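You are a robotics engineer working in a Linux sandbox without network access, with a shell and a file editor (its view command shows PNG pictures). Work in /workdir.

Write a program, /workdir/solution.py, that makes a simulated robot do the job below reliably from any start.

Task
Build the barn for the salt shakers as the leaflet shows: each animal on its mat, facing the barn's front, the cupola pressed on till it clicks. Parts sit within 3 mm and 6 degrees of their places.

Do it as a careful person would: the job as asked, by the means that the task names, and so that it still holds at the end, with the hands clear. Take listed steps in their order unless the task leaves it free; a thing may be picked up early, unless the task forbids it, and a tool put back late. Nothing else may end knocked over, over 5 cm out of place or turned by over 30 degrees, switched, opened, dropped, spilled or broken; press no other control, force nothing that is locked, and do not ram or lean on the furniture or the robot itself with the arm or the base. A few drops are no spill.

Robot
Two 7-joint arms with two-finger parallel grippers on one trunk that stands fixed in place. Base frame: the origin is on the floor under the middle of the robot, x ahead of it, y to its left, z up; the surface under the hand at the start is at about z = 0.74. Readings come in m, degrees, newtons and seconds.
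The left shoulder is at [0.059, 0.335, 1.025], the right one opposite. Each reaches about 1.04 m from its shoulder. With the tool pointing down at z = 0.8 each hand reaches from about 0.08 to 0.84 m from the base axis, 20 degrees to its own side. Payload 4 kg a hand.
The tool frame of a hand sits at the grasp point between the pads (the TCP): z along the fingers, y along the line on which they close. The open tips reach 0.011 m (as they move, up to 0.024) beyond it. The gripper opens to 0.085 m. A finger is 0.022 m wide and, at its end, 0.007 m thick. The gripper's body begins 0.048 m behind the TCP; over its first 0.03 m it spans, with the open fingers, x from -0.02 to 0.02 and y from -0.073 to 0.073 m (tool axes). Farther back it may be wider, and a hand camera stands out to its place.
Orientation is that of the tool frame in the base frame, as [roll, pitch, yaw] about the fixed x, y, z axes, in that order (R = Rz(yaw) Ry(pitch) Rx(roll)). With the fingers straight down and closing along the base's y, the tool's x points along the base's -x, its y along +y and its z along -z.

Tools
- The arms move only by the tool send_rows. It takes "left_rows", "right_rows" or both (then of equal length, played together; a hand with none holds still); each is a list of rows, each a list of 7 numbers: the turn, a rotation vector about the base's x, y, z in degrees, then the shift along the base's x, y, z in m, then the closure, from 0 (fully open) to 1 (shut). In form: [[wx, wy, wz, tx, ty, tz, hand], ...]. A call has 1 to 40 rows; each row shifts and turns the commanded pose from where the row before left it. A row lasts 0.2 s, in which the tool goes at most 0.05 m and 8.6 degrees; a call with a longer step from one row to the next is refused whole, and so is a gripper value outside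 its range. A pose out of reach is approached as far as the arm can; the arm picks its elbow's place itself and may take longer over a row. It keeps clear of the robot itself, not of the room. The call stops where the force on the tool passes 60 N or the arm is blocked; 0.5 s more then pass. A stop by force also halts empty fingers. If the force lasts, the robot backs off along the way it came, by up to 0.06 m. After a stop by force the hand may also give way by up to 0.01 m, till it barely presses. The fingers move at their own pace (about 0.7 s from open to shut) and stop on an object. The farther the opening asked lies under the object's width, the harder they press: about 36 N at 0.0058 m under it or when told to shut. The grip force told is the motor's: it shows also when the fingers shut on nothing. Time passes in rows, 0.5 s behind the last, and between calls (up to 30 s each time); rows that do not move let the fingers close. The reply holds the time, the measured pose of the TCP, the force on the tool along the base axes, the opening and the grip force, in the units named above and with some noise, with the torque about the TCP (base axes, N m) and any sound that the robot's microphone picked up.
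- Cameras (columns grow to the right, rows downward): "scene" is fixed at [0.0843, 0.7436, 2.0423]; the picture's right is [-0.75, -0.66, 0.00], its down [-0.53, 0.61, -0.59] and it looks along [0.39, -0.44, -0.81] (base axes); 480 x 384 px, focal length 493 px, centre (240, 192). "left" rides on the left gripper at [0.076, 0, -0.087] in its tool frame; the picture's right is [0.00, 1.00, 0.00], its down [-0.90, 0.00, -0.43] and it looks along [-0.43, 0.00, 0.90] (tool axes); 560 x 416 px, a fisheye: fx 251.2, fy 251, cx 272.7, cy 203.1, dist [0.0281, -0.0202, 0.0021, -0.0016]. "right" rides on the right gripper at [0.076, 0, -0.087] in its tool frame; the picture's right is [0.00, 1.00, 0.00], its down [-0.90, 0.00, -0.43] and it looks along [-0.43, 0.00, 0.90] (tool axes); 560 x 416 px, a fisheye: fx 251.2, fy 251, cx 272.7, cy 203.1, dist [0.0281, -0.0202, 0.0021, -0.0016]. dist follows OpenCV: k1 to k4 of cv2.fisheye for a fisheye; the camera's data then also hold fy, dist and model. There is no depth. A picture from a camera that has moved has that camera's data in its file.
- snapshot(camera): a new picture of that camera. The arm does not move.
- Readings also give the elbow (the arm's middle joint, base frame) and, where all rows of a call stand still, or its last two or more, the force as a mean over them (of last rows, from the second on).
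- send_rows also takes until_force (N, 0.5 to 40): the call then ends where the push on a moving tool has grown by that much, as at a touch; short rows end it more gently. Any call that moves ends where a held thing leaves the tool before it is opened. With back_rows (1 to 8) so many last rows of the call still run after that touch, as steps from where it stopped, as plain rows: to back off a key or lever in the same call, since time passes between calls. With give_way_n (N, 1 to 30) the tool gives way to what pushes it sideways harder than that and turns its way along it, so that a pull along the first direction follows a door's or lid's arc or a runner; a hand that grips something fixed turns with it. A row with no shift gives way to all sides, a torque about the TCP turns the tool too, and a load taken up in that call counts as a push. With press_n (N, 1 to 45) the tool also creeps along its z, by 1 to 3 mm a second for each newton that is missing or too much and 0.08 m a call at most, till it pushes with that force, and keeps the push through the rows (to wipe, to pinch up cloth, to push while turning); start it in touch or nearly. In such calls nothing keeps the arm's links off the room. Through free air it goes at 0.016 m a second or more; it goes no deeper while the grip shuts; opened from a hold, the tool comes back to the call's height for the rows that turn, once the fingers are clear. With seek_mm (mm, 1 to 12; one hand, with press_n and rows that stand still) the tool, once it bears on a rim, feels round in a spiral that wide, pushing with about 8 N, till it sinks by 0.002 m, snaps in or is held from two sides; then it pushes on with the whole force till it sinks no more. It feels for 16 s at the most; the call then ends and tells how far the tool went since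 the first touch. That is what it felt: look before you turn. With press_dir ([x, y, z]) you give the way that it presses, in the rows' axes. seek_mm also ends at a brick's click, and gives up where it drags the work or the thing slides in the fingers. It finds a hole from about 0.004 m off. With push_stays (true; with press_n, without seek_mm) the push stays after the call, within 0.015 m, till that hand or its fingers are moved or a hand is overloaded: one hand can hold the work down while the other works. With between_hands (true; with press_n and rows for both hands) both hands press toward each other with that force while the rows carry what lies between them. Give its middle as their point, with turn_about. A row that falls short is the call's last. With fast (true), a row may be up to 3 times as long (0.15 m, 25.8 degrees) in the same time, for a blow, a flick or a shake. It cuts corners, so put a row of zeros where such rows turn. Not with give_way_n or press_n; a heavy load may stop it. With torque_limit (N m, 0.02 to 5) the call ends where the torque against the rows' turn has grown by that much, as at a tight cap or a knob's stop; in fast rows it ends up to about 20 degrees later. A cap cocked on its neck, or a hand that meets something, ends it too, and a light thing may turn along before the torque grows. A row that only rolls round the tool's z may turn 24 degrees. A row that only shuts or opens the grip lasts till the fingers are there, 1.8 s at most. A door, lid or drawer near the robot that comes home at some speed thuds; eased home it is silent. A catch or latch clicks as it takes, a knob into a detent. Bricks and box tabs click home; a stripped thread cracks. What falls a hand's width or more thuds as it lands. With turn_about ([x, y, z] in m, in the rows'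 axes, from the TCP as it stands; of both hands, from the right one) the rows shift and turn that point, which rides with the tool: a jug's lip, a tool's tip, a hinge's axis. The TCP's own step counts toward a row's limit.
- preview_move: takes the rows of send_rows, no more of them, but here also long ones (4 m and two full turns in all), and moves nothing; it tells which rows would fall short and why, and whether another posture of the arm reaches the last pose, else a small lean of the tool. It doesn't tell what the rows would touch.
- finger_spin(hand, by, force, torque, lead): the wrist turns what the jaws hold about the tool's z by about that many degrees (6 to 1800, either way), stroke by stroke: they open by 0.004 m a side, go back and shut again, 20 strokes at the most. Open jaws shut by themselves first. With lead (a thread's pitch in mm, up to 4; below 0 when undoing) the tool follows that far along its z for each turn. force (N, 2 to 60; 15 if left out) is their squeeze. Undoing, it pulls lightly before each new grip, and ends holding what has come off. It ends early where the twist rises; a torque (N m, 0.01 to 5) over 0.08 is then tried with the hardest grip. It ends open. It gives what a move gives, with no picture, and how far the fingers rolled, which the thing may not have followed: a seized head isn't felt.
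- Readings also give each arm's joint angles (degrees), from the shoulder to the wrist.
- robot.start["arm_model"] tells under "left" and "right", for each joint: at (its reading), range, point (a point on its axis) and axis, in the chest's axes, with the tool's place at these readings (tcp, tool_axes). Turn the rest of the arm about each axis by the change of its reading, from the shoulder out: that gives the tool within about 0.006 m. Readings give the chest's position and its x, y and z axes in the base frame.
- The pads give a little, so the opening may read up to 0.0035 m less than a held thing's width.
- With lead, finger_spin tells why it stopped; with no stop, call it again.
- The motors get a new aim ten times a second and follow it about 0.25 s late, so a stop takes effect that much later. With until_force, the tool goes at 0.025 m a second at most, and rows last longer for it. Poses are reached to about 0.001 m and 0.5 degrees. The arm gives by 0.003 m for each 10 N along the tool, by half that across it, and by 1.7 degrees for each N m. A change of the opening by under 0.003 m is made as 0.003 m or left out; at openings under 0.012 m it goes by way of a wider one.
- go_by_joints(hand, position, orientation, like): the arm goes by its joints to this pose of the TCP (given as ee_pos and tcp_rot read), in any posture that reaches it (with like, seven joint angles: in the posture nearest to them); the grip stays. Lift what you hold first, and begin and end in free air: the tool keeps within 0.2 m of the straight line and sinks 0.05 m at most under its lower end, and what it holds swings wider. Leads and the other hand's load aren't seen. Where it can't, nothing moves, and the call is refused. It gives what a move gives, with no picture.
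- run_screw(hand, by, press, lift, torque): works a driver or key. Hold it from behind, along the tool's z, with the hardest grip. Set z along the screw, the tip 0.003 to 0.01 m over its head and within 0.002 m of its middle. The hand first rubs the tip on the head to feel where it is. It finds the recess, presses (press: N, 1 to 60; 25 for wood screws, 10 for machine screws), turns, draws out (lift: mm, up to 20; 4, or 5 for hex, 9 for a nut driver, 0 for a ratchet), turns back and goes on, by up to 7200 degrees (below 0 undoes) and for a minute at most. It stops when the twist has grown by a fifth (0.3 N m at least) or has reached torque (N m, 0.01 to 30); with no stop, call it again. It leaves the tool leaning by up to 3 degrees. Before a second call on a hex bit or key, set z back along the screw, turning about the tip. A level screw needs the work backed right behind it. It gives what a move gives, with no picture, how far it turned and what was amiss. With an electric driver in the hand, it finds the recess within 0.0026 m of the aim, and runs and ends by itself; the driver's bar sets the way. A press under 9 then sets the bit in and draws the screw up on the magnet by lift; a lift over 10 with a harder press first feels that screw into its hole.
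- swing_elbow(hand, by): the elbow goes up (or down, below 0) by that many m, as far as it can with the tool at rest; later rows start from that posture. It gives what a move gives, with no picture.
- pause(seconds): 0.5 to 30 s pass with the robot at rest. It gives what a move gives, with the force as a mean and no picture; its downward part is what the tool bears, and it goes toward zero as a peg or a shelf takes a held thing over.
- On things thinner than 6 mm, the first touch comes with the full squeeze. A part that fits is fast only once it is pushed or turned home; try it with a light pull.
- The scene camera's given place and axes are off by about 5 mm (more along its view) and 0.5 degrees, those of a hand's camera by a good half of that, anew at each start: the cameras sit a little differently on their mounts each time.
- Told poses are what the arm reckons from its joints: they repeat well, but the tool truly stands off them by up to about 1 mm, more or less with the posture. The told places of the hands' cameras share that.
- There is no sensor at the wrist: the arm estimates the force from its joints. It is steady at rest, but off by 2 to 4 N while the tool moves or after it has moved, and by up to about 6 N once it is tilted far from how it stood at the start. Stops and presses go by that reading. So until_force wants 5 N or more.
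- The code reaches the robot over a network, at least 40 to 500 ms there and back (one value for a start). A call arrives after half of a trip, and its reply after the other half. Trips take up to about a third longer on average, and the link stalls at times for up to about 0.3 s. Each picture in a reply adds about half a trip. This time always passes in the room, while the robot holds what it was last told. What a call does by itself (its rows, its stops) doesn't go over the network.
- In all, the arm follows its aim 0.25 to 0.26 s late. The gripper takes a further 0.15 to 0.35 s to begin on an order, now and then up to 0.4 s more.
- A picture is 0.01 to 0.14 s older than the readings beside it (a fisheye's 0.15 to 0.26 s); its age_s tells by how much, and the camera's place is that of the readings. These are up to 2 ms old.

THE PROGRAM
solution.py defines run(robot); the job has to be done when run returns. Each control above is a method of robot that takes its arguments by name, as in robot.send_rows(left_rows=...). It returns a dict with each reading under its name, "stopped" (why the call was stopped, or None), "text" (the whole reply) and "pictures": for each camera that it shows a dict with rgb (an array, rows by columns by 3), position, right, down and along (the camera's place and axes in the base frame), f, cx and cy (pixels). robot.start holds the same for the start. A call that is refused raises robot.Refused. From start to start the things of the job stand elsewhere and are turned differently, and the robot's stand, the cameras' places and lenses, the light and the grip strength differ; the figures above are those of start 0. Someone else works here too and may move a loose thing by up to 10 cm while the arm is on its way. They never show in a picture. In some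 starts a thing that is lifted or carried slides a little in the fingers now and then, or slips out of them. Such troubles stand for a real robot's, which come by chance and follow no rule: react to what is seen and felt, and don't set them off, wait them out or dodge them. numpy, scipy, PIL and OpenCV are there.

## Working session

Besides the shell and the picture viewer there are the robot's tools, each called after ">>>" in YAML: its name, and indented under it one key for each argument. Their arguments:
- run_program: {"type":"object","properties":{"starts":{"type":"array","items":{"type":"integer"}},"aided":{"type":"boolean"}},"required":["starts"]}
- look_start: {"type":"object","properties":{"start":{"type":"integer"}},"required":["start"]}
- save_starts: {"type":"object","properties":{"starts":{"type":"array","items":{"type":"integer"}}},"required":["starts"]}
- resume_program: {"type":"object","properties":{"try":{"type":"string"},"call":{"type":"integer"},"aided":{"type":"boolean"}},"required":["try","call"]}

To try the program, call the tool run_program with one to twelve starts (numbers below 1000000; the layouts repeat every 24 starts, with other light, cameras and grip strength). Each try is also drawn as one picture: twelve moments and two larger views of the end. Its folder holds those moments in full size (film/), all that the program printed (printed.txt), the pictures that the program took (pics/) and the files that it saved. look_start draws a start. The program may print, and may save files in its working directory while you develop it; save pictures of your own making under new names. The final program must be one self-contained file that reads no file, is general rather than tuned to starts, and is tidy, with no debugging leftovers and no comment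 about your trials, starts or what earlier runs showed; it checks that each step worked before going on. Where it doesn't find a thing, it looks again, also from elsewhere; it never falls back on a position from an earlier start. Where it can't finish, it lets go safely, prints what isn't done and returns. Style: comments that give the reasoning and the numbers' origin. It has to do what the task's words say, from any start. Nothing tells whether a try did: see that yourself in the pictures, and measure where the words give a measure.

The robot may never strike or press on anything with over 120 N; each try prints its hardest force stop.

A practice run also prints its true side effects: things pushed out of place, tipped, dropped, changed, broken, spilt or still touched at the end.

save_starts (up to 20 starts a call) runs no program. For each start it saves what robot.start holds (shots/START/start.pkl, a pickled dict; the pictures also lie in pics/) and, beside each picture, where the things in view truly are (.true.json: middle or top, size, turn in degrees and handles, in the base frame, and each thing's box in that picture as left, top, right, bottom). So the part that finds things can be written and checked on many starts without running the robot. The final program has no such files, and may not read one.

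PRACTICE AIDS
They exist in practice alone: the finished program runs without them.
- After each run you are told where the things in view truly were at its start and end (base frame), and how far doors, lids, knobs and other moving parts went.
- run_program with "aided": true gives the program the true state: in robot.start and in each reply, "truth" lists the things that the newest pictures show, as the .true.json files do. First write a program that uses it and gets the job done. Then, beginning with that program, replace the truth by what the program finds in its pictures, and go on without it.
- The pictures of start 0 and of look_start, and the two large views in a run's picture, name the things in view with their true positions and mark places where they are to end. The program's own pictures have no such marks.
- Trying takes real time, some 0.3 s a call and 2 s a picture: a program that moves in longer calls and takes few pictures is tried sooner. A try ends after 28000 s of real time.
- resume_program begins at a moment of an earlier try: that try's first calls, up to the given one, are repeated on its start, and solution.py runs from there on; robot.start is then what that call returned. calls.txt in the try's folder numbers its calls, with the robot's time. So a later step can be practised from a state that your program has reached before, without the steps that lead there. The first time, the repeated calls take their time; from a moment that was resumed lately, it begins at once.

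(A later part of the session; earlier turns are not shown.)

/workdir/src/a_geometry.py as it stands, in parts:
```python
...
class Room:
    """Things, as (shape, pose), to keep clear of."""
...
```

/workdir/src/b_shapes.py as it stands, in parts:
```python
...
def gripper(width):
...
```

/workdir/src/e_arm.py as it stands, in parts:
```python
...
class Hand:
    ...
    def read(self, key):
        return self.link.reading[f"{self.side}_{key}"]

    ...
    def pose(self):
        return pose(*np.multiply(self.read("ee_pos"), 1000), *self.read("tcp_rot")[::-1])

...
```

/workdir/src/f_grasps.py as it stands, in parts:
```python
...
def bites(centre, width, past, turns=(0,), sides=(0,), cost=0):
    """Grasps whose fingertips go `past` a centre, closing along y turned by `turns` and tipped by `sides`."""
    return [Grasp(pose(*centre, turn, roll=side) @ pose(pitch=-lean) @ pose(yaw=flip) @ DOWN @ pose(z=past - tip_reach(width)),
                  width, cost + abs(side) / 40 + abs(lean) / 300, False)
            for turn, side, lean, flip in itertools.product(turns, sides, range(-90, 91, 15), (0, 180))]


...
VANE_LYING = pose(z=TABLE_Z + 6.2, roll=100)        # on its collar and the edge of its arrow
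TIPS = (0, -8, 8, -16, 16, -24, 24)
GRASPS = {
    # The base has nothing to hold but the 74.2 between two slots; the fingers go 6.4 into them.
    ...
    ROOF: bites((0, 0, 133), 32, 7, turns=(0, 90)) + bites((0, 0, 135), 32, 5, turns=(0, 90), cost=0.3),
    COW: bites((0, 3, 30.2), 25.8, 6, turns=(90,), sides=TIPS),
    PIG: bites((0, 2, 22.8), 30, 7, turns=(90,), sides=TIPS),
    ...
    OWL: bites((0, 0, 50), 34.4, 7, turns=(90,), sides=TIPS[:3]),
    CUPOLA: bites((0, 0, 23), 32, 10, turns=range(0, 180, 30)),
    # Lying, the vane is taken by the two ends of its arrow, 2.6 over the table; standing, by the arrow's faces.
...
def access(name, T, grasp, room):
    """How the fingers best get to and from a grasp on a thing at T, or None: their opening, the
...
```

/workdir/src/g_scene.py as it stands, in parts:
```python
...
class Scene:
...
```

```bash
cd /workdir && cat > t.py <<'E'
__name__='x'
exec(open('dev/mock.py').read())
def table(name,at,before,bl,leans=(-45,-30,-15,0,15,30,45)):
    B=pose(550,0,760,-90); sc=Scene(); sc.add('base',B)
    for n,s,a,y in STEPS:
        if n==name: break
        sc.add(n,B@pose(*a,y[0]),s)
    room=sc.room(); G=B@pose(*at)
    for c,w,past,turn in bl:
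      print(name,c,w,past,turn)
      for side in (-32,-24,-16,-8,0,8,16,24,32):
        gs=bites(c,w,past,(turn,),(side,)); row=[]
        for l in leans:
            k=(l+90)//15*2; a=[access(name,G,gs[k+f],room) for f in (0,1)]
            own=Room([(SHAPES[name],G)]).gap([(gripper(round(w+4)),G@gs[k].tool)],3)
            row.append('%4.1f/%4.1f(%4.1f)'%(*[x.margin if x else 0 for x in a],own))
        print('  side',side,*row)
table('cow',(-STALL,MAT_Y,0),0,[((0,3,30.2),25.8,6,90),((0,5,30.2),25.8,4,90),((0,-16.5,46.9),20.8,5,90)])
table('rabbit',(STALL,MAT_Y,0),0,[((0,-14.3,35.6),20.6,6,90),((0,-7,62),18.4,6,90)])
E
python t.py
```

```text
cow (0, 3, 30.2) 25.8 6 90
  side -32  0.0/ 0.0(-2.8)  0.0/ 0.0(-2.6)  0.0/ 0.0(-3.2)  0.0/ 0.0(-2.0)  0.0/ 0.0(-2.9)  0.0/ 0.0(-4.2)  0.0/ 0.0(-4.1)
  side -24  0.0/ 0.0(-2.2)  0.0/ 0.0(-1.7)  0.0/ 0.0(-1.6)  0.0/ 0.0(-0.6)  0.0/ 0.0(-1.2)  0.0/ 0.0(-2.1)  0.0/ 0.0(-2.1)
  side -16  0.0/ 0.0(-0.4)  0.0/ 0.0(-0.0)  0.0/ 0.0( 0.0)  0.0/ 0.0( 0.8)  0.0/ 0.0(-1.3)  0.0/ 0.0(-1.0)  0.0/ 0.0(-0.4)
  side -8  0.0/ 0.0( 1.3)  0.0/ 0.0( 1.5)  0.0/ 0.0( 1.4)  0.0/ 0.0( 1.9)  0.0/ 0.0(-0.4)  0.0/ 0.0(-1.2)  0.0/ 0.0(-1.1)
  side 0  0.0/ 0.0( 2.2)  0.0/ 0.0( 2.2)  0.0/ 0.0( 2.2)  0.0/ 0.0( 2.2)  0.0/ 0.0(-1.0)  0.0/ 0.0(-0.7)  0.0/ 0.0(-1.4)
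  side 8  0.0/ 0.0( 1.3)  0.0/ 0.0( 1.5)  0.0/ 0.0( 1.4)  0.0/ 0.0( 1.9)  0.0/ 0.0(-0.4)  0.0/ 0.0(-1.2)  0.0/ 0.0(-1.1)
  side 16  0.0/ 0.0(-0.4)  0.0/ 0.0(-0.0)  0.0/ 0.0( 0.0)  0.0/ 0.0( 0.8)  0.0/ 0.0(-1.3)  0.0/ 0.0(-1.0)  0.0/ 0.0(-0.4)
  side 24  0.0/ 0.0(-2.2)  0.0/ 0.0(-1.7)  0.0/ 0.0(-1.6)  0.0/ 0.0(-0.6)  0.0/ 0.0(-1.2)  0.0/ 0.0(-2.1)  0.0/ 0.0(-2.1)
  side 32  0.0/ 0.0(-2.8)  0.0/ 0.0(-2.6)  0.0/ 0.0(-3.2)  0.0/ 0.0(-2.0)  0.0/ 0.0(-2.9)  0.0/ 0.0(-4.2)  0.0/ 0.0(-4.1)
cow (0, 5, 30.2) 25.8 4 90
  side -32  0.0/ 0.0(-3.4)  0.0/ 0.0(-3.2)  0.0/ 0.0(-1.5)  0.0/ 0.0(-1.3)  0.0/ 0.0(-1.6)  0.0/ 0.0(-4.1)  0.0/ 0.0(-4.0)
  side -24  0.0/ 0.0(-2.0)  0.0/ 0.0(-1.5)  0.0/ 0.0(-0.3)  0.0/ 0.0(-0.1)  0.0/ 0.0(-0.2)  0.0/ 0.0(-2.2)  0.0/ 0.0(-2.1)
  side -16  0.0/ 0.0(-0.3)  0.0/ 0.0( 0.1)  0.0/ 0.0( 1.1)  0.0/ 0.0( 1.0)  0.0/ 0.0( 0.8)  0.0/ 0.0(-1.3)  0.0/ 0.0(-0.1)
  side -8  0.0/ 0.0( 1.1)  0.0/ 0.0( 1.4)  0.0/ 0.0( 2.0)  0.0/ 0.0( 2.2)  0.0/ 0.0( 1.2)  0.0/ 0.0(-2.1)  0.0/ 0.0(-0.5)
  side 0  0.0/ 0.0( 2.2)  0.0/ 0.0( 2.2)  0.0/ 0.0( 2.2)  0.0/ 0.0( 2.2)  0.0/ 0.0( 1.0)  0.0/ 0.0(-1.3)  0.0/ 0.0(-0.5)
  side 8  0.0/ 0.0( 1.1)  0.0/ 0.0( 1.4)  0.0/ 0.0( 2.0)  0.0/ 0.0( 2.2)  0.0/ 0.0( 1.2)  0.0/ 0.0(-2.1)  0.0/ 0.0(-0.5)
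  side 16  0.0/ 0.0(-0.3)  0.0/ 0.0( 0.1)  0.0/ 0.0( 1.1)  0.0/ 2.6( 1.0)  0.0/ 0.0( 0.8)  0.0/ 0.0(-1.3)  0.0/ 0.0(-0.1)
  side 24  0.0/ 0.0(-2.0)  0.0/ 0.0(-1.5)  0.0/ 0.0(-0.3)  0.0/ 0.0(-0.1)  0.0/ 0.0(-0.2)  0.0/ 0.0(-2.2)  0.0/ 0.0(-2.1)
  side 32  0.0/ 0.0(-3.4)  0.0/ 0.0(-3.2)  0.0/ 0.0(-1.5)  0.0/ 0.0(-1.3)  0.0/ 0.0(-1.6)  0.0/ 0.0(-4.1)  0.0/ 0.0(-4.0)
cow (0, -16.5, 46.9) 20.8 5 90
  side -32  0.0/ 0.0(-3.9)  0.0/ 0.0(-3.3)  0.0/ 0.0(-2.2)  0.0/ 0.0(-2.2)  0.0/ 0.0(-2.3)  0.0/ 0.0(-1.2)  0.0/ 0.0(-2.3)
  side -24  0.0/ 0.0(-2.0)  0.0/ 0.0(-1.9)  0.0/ 0.0(-1.2)  0.0/ 0.0(-1.0)  0.0/ 0.0(-1.0)  0.0/ 0.0(-1.3)  0.0/ 0.0(-1.7)
  side -16  0.0/ 0.0(-2.3)  0.0/ 0.0(-1.3)  0.0/ 0.0(-0.9)  0.0/ 0.0(-0.9)  0.0/ 0.0(-1.1)  0.0/ 0.0(-1.6)  0.0/ 0.0(-1.3)
  side -8  0.0/ 0.0(-1.0)  0.0/ 0.0(-1.7)  0.0/ 0.0(-2.8)  0.0/ 0.0(-1.1)  0.0/ 0.0(-1.7)  0.0/ 0.0(-1.3)  0.0/ 0.0(-1.5)
  side 0  0.0/ 0.0(-0.4)  0.0/ 0.0(-0.3)  0.0/ 0.0(-0.9)  0.0/ 0.0(-0.7)  0.0/ 0.0(-1.4)  0.0/ 0.0(-1.4)  0.0/ 0.0(-2.2)
  side 8  0.0/ 0.0(-1.0)  0.0/ 0.0(-1.7)  0.0/ 0.0(-2.8)  0.0/ 0.0(-1.1)  0.0/ 0.0(-1.7)  0.0/ 0.0(-1.3)  0.0/ 0.0(-1.5)
  side 16  0.0/ 0.0(-2.3)  0.0/ 0.0(-1.3)  0.0/ 0.0(-0.9)  0.0/ 0.0(-0.9)  0.0/ 0.0(-1.1)  0.0/ 0.0(-1.6)  0.0/ 0.0(-1.3)
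  side 24  0.0/ 0.0(-2.0)  0.0/ 0.0(-1.9)  0.0/ 0.0(-1.2)  0.0/ 0.0(-1.0)  0.0/ 0.0(-1.0)  0.0/ 0.0(-1.3)  0.0/ 0.0(-1.7)
  side 32  0.0/ 0.0(-3.9)  0.0/ 0.0(-3.3)  0.0/ 0.0(-2.2)  0.0/ 0.0(-2.2)  0.0/ 0.0(-2.3)  0.0/ 0.0(-1.2)  0.0/ 0.0(-2.3)
rabbit (0, -14.3, 35.6) 20.6 6 90
  side -32  0.0/ 0.0(-5.8)  0.0/ 0.0(-5.8)  0.0/ 0.0(-4.8)  0.0/ 0.0(-4.1)  0.0/ 0.0(-2.6)  0.0/ 0.0(-4.0)  0.0/ 0.0(-3.3)
  side -24  0.0/ 0.0(-4.0)  0.0/ 0.0(-3.9)  0.0/ 0.0(-3.0)  0.0/ 0.0(-2.7)  0.0/ 0.0(-2.8)  0.0/ 0.0(-1.6)  0.0/ 0.0(-0.4)
  side -16  0.0/ 0.0(-2.2)  0.0/ 0.0(-7.6)  0.0/ 0.0(-2.5)  0.0/ 0.0(-1.9)  0.0/ 0.0(-1.7)  0.0/ 0.0( 0.4)  0.0/ 0.0( 0.9)
  side -8  0.0/ 0.0(-0.3)  0.0/ 0.0(-0.8)  0.0/ 0.0(-0.4)  0.0/ 0.0(-0.8)  0.0/ 0.0( 1.0)  0.0/ 0.0( 1.9)  0.0/ 0.0( 1.8)
  side 0  0.0/ 0.0( 1.6)  0.0/ 0.0( 1.7)  0.0/ 0.0( 2.2)  0.0/ 0.0( 2.3)  0.0/ 0.0( 2.4)  0.0/ 0.0( 2.4)  0.0/ 0.0( 2.2)
  side 8  0.0/ 0.0(-0.3)  0.0/ 0.0(-0.8)  0.0/ 0.0(-0.4)  0.0/ 0.0(-0.8)  0.0/ 0.0( 1.0)  0.0/ 0.0( 1.9)  0.0/ 0.0( 1.8)
  side 16  0.0/ 0.0(-2.2)  0.0/ 0.0(-7.6)  0.0/ 0.0(-2.5)  0.0/ 0.0(-1.9)  0.0/ 0.0(-1.7)  0.0/ 0.0( 0.4)  0.0/ 0.0( 0.9)
  side 24  0.0/ 0.0(-4.0)  0.0/ 0.0(-3.9)  0.0/ 0.0(-3.0)  0.0/ 0.0(-2.7)  0.0/ 0.0(-2.8)  0.0/ 0.0(-1.6)  0.0/ 0.0(-0.4)
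  side 32  0.0/ 0.0(-5.8)  0.0/ 0.0(-5.8)  0.0/ 0.0(-4.8)  0.0/ 0.0(-4.1)  0.0/ 0.0(-2.6)  0.0/ 0.0(-4.0)  0.0/ 0.0(-3.3)
rabbit (0, -7, 62) 18.4 6 90
  side -32  0.0/ 0.0(-0.9)  0.0/ 0.0(-0.7)  0.0/ 0.0(-0.8)  0.0/ 0.0(-1.4)  0.0/ 0.0(-0.8)  0.0/ 0.0(-2.6)  0.0/ 0.0(-5.0)
  side -24  0.0/ 0.0(-0.0)  0.0/ 0.0( 0.1)  0.0/ 0.0(-0.1)  0.0/ 0.0(-0.2)  0.0/ 0.0(-0.1)  0.0/ 0.0(-0.4)  0.0/ 0.0(-0.7)
  side -16  0.0/ 0.0( 0.6)  0.0/ 0.0( 0.5)  0.0/ 0.0( 0.5)  0.0/ 0.0( 0.5)  0.0/ 0.0( 0.7)  0.0/ 0.0( 0.5)  0.0/ 0.0( 0.8)
  side -8  0.0/ 0.0( 1.3)  4.5/ 4.5( 1.3)  5.4/ 5.4( 1.3)  5.7/ 5.7( 1.3)  5.4/ 5.4( 1.3)  5.3/ 5.3( 1.2)  4.0/ 4.0( 1.4)
  side 0  0.0/ 0.0( 2.0)  0.0/ 0.0( 2.1)  0.0/ 0.0( 2.0)  4.4/ 4.4( 2.0)  3.9/ 3.9( 1.9)  2.1/ 2.1( 2.0)  0.0/ 0.0( 2.0)
  side 8  0.0/ 0.0( 1.3)  0.0/ 0.0( 1.3)  0.0/ 0.0( 1.3)  0.0/ 0.0( 1.3)  0.0/ 0.0( 1.3)  0.0/ 0.0( 1.2)  0.0/ 0.0( 1.4)
  side 16  0.0/ 0.0( 0.6)  0.0/ 0.0( 0.5)  0.0/ 0.0( 0.5)  0.0/ 0.0( 0.5)  0.0/ 0.0( 0.7)  0.0/ 0.0( 0.5)  0.0/ 0.0( 0.8)
  side 24  0.0/ 0.0(-0.0)  0.0/ 0.0( 0.1)  0.0/ 0.0(-0.1)  0.0/ 0.0(-0.2)  0.0/ 0.0(-0.1)  0.0/ 0.0(-0.4)  0.0/ 0.0(-0.7)
  side 32  0.0/ 0.0(-0.9)  0.0/ 0.0(-0.7)  0.0/ 0.0(-0.8)  0.0/ 0.0(-1.4)  0.0/ 0.0(-0.8)  0.0/ 0.0(-2.6)  0.0/ 0.0(-5.0)
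```

```bash
cd /workdir && python - <<'E'
p='src/f_grasps.py'; s=open(p).read()
a=s.index('    COW: bites'); b=s.index('    CUPOLA: bites')
s=s[:a]+'''    # The knuckles stand 32 proud of the pads and the walls only 37 from a mat's middle: outer animals go by the head.
    COW: bites((0, 5, 30.2), 25.8, 5, turns=(90,)) + bites((0, -17.9, 46.4), 23.7, 5, sides=(18,)),
    PIG: bites((0, 2, 22.8), 30, 7, turns=(90,)),
    RABBIT: bites((0, -7, 62), 18.4, 8, turns=(90,), sides=(0, -7, 7)) + bites((0, -7.5, 59), 5.8, 8, sides=(-15,)),
    HEN: bites((0, -12.8, 54.6), 15.8, 7, turns=(90,)),
    OWL: bites((0, 0, 50), 34.4, 7, turns=(90,)),
'''+s[b:]
s=s.replace('TIPS = (0, -8, 8, -16, 16, -24, 24)\n','')
open(p,'w').write(s)
E
python dev/mock.py 15 -v
```

```text
pig            r tip[-0.  2. 16.] lean  0/ 0 side  0 ease 1.0/1.0 margin 3.8/8.0 to [380.  40. 740. -84.] 0.4s
vane           r tip[ 0. -2. 21.] lean  0/ 0 side -0 ease 1.0/1.0 margin 8.0/8.0 to [ 620. -240.  746.   96.] 0.4s
back wall      l tip[-0.  0. 68.] lean  0/ 0 side  0 ease 1.0/1.0 margin 7.0/8.0 to [606. -40. 760. -84.] 0.5s
right end wall l tip[-16.   0.  72.] lean 15/15 side  0 ease 1.0/1.0 margin 8.0/8.0 to [ 578. -169.  760.    6.] 0.1s
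left end wall  l tip[ 0.  0. 72.] lean  0/ 0 side  0 ease 1.0/1.0 margin 8.0/8.0 to [552.  79. 760.   6.] 0.1s
cow            l tip[ -0. -16.  42.] lean 18/18 side -18 ease 1.0/1.0 margin 8.0/8.0 to [556.  38. 760. -84.] 0.5s
pig            l tip[ 0.  2. 16.] lean  0/ 0 side  0 ease 1.0/1.0 margin 8.0/8.0 to [565. -45. 760. -84.] 0.1s
rabbit         r tip[ 1. -7. 54.] lean  7/ 7 side  7 ease 1.0/1.0 margin 7.9/5.5 to [ 573. -127.  760.  -84.] 0.3s
right divider  l tip[-14.   0.  35.] lean  0/ 0 side  0 ease 1.0/1.0 margin 8.0/5.9 to [ 569.  -86.  760. -174.] 0.3s
left divider   l tip[-14.   0.  35.] lean  0/ 0 side  0 ease 1.0/1.0 margin 8.0/6.2 to [ 560.   -3.  760. -174.] 0.2s
right gate     l tip[-23.   0.  17.] lean  0/ 0 side  0 ease 1.0/1.0 margin 8.0/2.0 to [ 530. -132.  760.  -84.] 0.6s
middle gate    l tip[-23.   0.  17.] lean  0/ 0 side  0 ease 1.0/1.0 margin 8.0/3.7 to [521. -49. 760. -84.] 0.3s
left gate      l tip[23.  0. 17.] lean  0/ 0 side  0 ease 1.0/1.0 margin 8.0/2.6 to [512.  34. 760. -84.] 0.2s
loft           r tip[ 0.  0. 10.] lean  0/ 0 side  0 ease 1.0/1.0 margin 8.0/8.0 to [565. -45. 859.  96.] 0.1s
gable          l tip[ 2.  0. 82.] lean 15/15 side  0 ease 1.0/1.0 margin 8.0/8.0 to [603. -41. 859. -84.] 0.1s
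hen            r tip[ -0. -13.  48.] lean  0/ 0 side  0 ease 1.0/1.0 margin 8.0/8.0 to [561.  -5. 859. -84.] 0.2s
15 FAIL owl: no grasp takes the owl to its place base [560. -45. 760. -84.] moves 16 oneview 0 sim 667s calls 211 pics 80 cpu 16s
```

```bash
cd /workdir && ls -la . src dev && wc -l src/*.py
```

```text
.:
total 60
drwxr-xr-x  9 agent agent 4096 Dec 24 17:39 .
drwxr-xr-x 22 root  root  4096 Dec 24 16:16 ..
drwxr-xr-x  3 agent agent 4096 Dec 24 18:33 dev
-rw-r--r--  1 agent agent  810 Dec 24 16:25 mont.py
drwxr-xr-x  2 agent agent 4096 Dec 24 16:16 pics
drwxr-xr-x 32 agent agent 4096 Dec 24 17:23 runs
drwxr-xr-x 42 agent agent 4096 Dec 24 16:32 shots
-rw-r--r--  1 agent agent 5745 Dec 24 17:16 solution.py
drwxr-xr-x  2 agent agent 4096 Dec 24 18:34 src
drwxr-xr-x  3 agent agent 4096 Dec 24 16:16 start0
-rw-r--r--  1 agent agent  942 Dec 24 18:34 t.py
-rw-r--r--  1 agent agent  143 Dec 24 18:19 t2.py
drwxr-xr-x  2 agent agent 4096 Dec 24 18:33 v

dev:
total 176
drwxr-xr-x 3 agent agent 4096 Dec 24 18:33 .
drwxr-xr-x 9 agent agent 4096 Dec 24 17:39 ..
-rw-r--r-- 1 agent agent  232 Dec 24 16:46 c15l.npy
-rw-r--r-- 1 agent agent  208 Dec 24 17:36 c15r.npy
-rw-r--r-- 1 agent agent 4165 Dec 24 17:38 calib.pkl
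-rw-r--r-- 1 agent agent 2940 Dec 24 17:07 cam.py
-rw-r--r-- 1 agent agent  122 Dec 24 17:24 data.py
-rw-r--r-- 1 agent agent  895 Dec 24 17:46 fit_animal.py
-rw-r--r-- 1 agent agent  618 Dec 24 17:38 gp.pkl
-rw-r--r-- 1 agent agent 3156 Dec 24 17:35 grip0.py
-rw-r--r-- 1 agent agent 9806 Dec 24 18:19 lab.py
drwxr-xr-x 2 agent agent 4096 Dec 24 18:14 layouts
-rw-r--r-- 1 agent agent 3809 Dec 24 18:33 mock.py
-rw-r--r-- 1 agent agent 1274 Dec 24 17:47 s_cow.out
-rw-r--r-- 1 agent agent 1073 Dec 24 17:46 s_cow.txt
-rw-r--r-- 1 agent agent  235 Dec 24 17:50 s_cupola.out
-rw-r--r-- 1 agent agent  223 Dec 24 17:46 s_cupola.txt
-rw-r--r-- 1 agent agent 1079 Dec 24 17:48 s_hen.out
-rw-r--r-- 1 agent agent  892 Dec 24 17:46 s_hen.txt
-rw-r--r-- 1 agent agent  458 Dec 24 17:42 s_loft.out
-rw-r--r-- 1 agent agent  397 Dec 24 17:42 s_loft.txt
-rw-r--r-- 1 agent agent  995 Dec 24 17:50 s_owl.out
-rw-r--r-- 1 agent agent  827 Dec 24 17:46 s_owl.txt
-rw-r--r-- 1 agent agent  740 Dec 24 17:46 s_pig.out
-rw-r--r-- 1 agent agent  628 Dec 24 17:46 s_pig.txt
-rw-r--r-- 1 agent agent  871 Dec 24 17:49 s_rabbit.out
-rw-r--r-- 1 agent agent  724 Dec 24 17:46 s_rabbit.txt
-rw-r--r-- 1 agent agent 1264 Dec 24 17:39 s_rack.txt
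-rw-r--r-- 1 agent agent  965 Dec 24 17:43 s_roof.out
-rw-r--r-- 1 agent agent  884 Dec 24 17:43 s_roof.txt
-rw-r--r-- 1 agent agent  509 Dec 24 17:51 s_vane.out
-rw-r--r-- 1 agent agent  482 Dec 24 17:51 s_vane.txt
-rw-r--r-- 1 agent agent 1844 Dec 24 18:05 survey_test.py
-rw-r--r-- 1 agent agent  705 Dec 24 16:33 x1.py
-rw-r--r-- 1 agent agent 2251 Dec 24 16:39 x2.py
-rw-r--r-- 1 agent agent 1772 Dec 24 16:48 x3.py
-rw-r--r-- 1 agent agent 4547 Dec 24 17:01 x4.py
-rw-r--r-- 1 agent agent  993 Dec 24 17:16 x5.py
-rw-r--r-- 1 agent agent 4752 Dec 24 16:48 xlib.py

src:
total 108
drwxr-xr-x 2 agent agent  4096 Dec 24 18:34 .
drwxr-xr-x 9 agent agent  4096 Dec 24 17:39 ..
-rw-r--r-- 1 agent agent  9886 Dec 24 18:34 a_geometry.py
-rw-r--r-- 1 agent agent 13445 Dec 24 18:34 b_shapes.py
-rw-r--r-- 1 agent agent 13226 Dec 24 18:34 c_vision.py
-rw-r--r-- 1 agent agent  6809 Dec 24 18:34 d_search.py
-rw-r--r-- 1 agent agent  9732 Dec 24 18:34 e_arm.py
-rw-r--r-- 1 agent agent  7169 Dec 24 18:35 f_grasps.py
-rw-r--r-- 1 agent agent  6082 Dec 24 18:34 g_scene.py
-rw-r--r-- 1 agent agent 11075 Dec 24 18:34 h_handling.py
-rw-r--r-- 1 agent agent  7541 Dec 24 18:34 i_task.py
  247 src/a_geometry.py
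  219 src/b_shapes.py
  256 src/c_vision.py
  125 src/d_search.py
  197 src/e_arm.py
  124 src/f_grasps.py
  113 src/g_scene.py
  215 src/h_handling.py
  138 src/i_task.py
 1634 total
```

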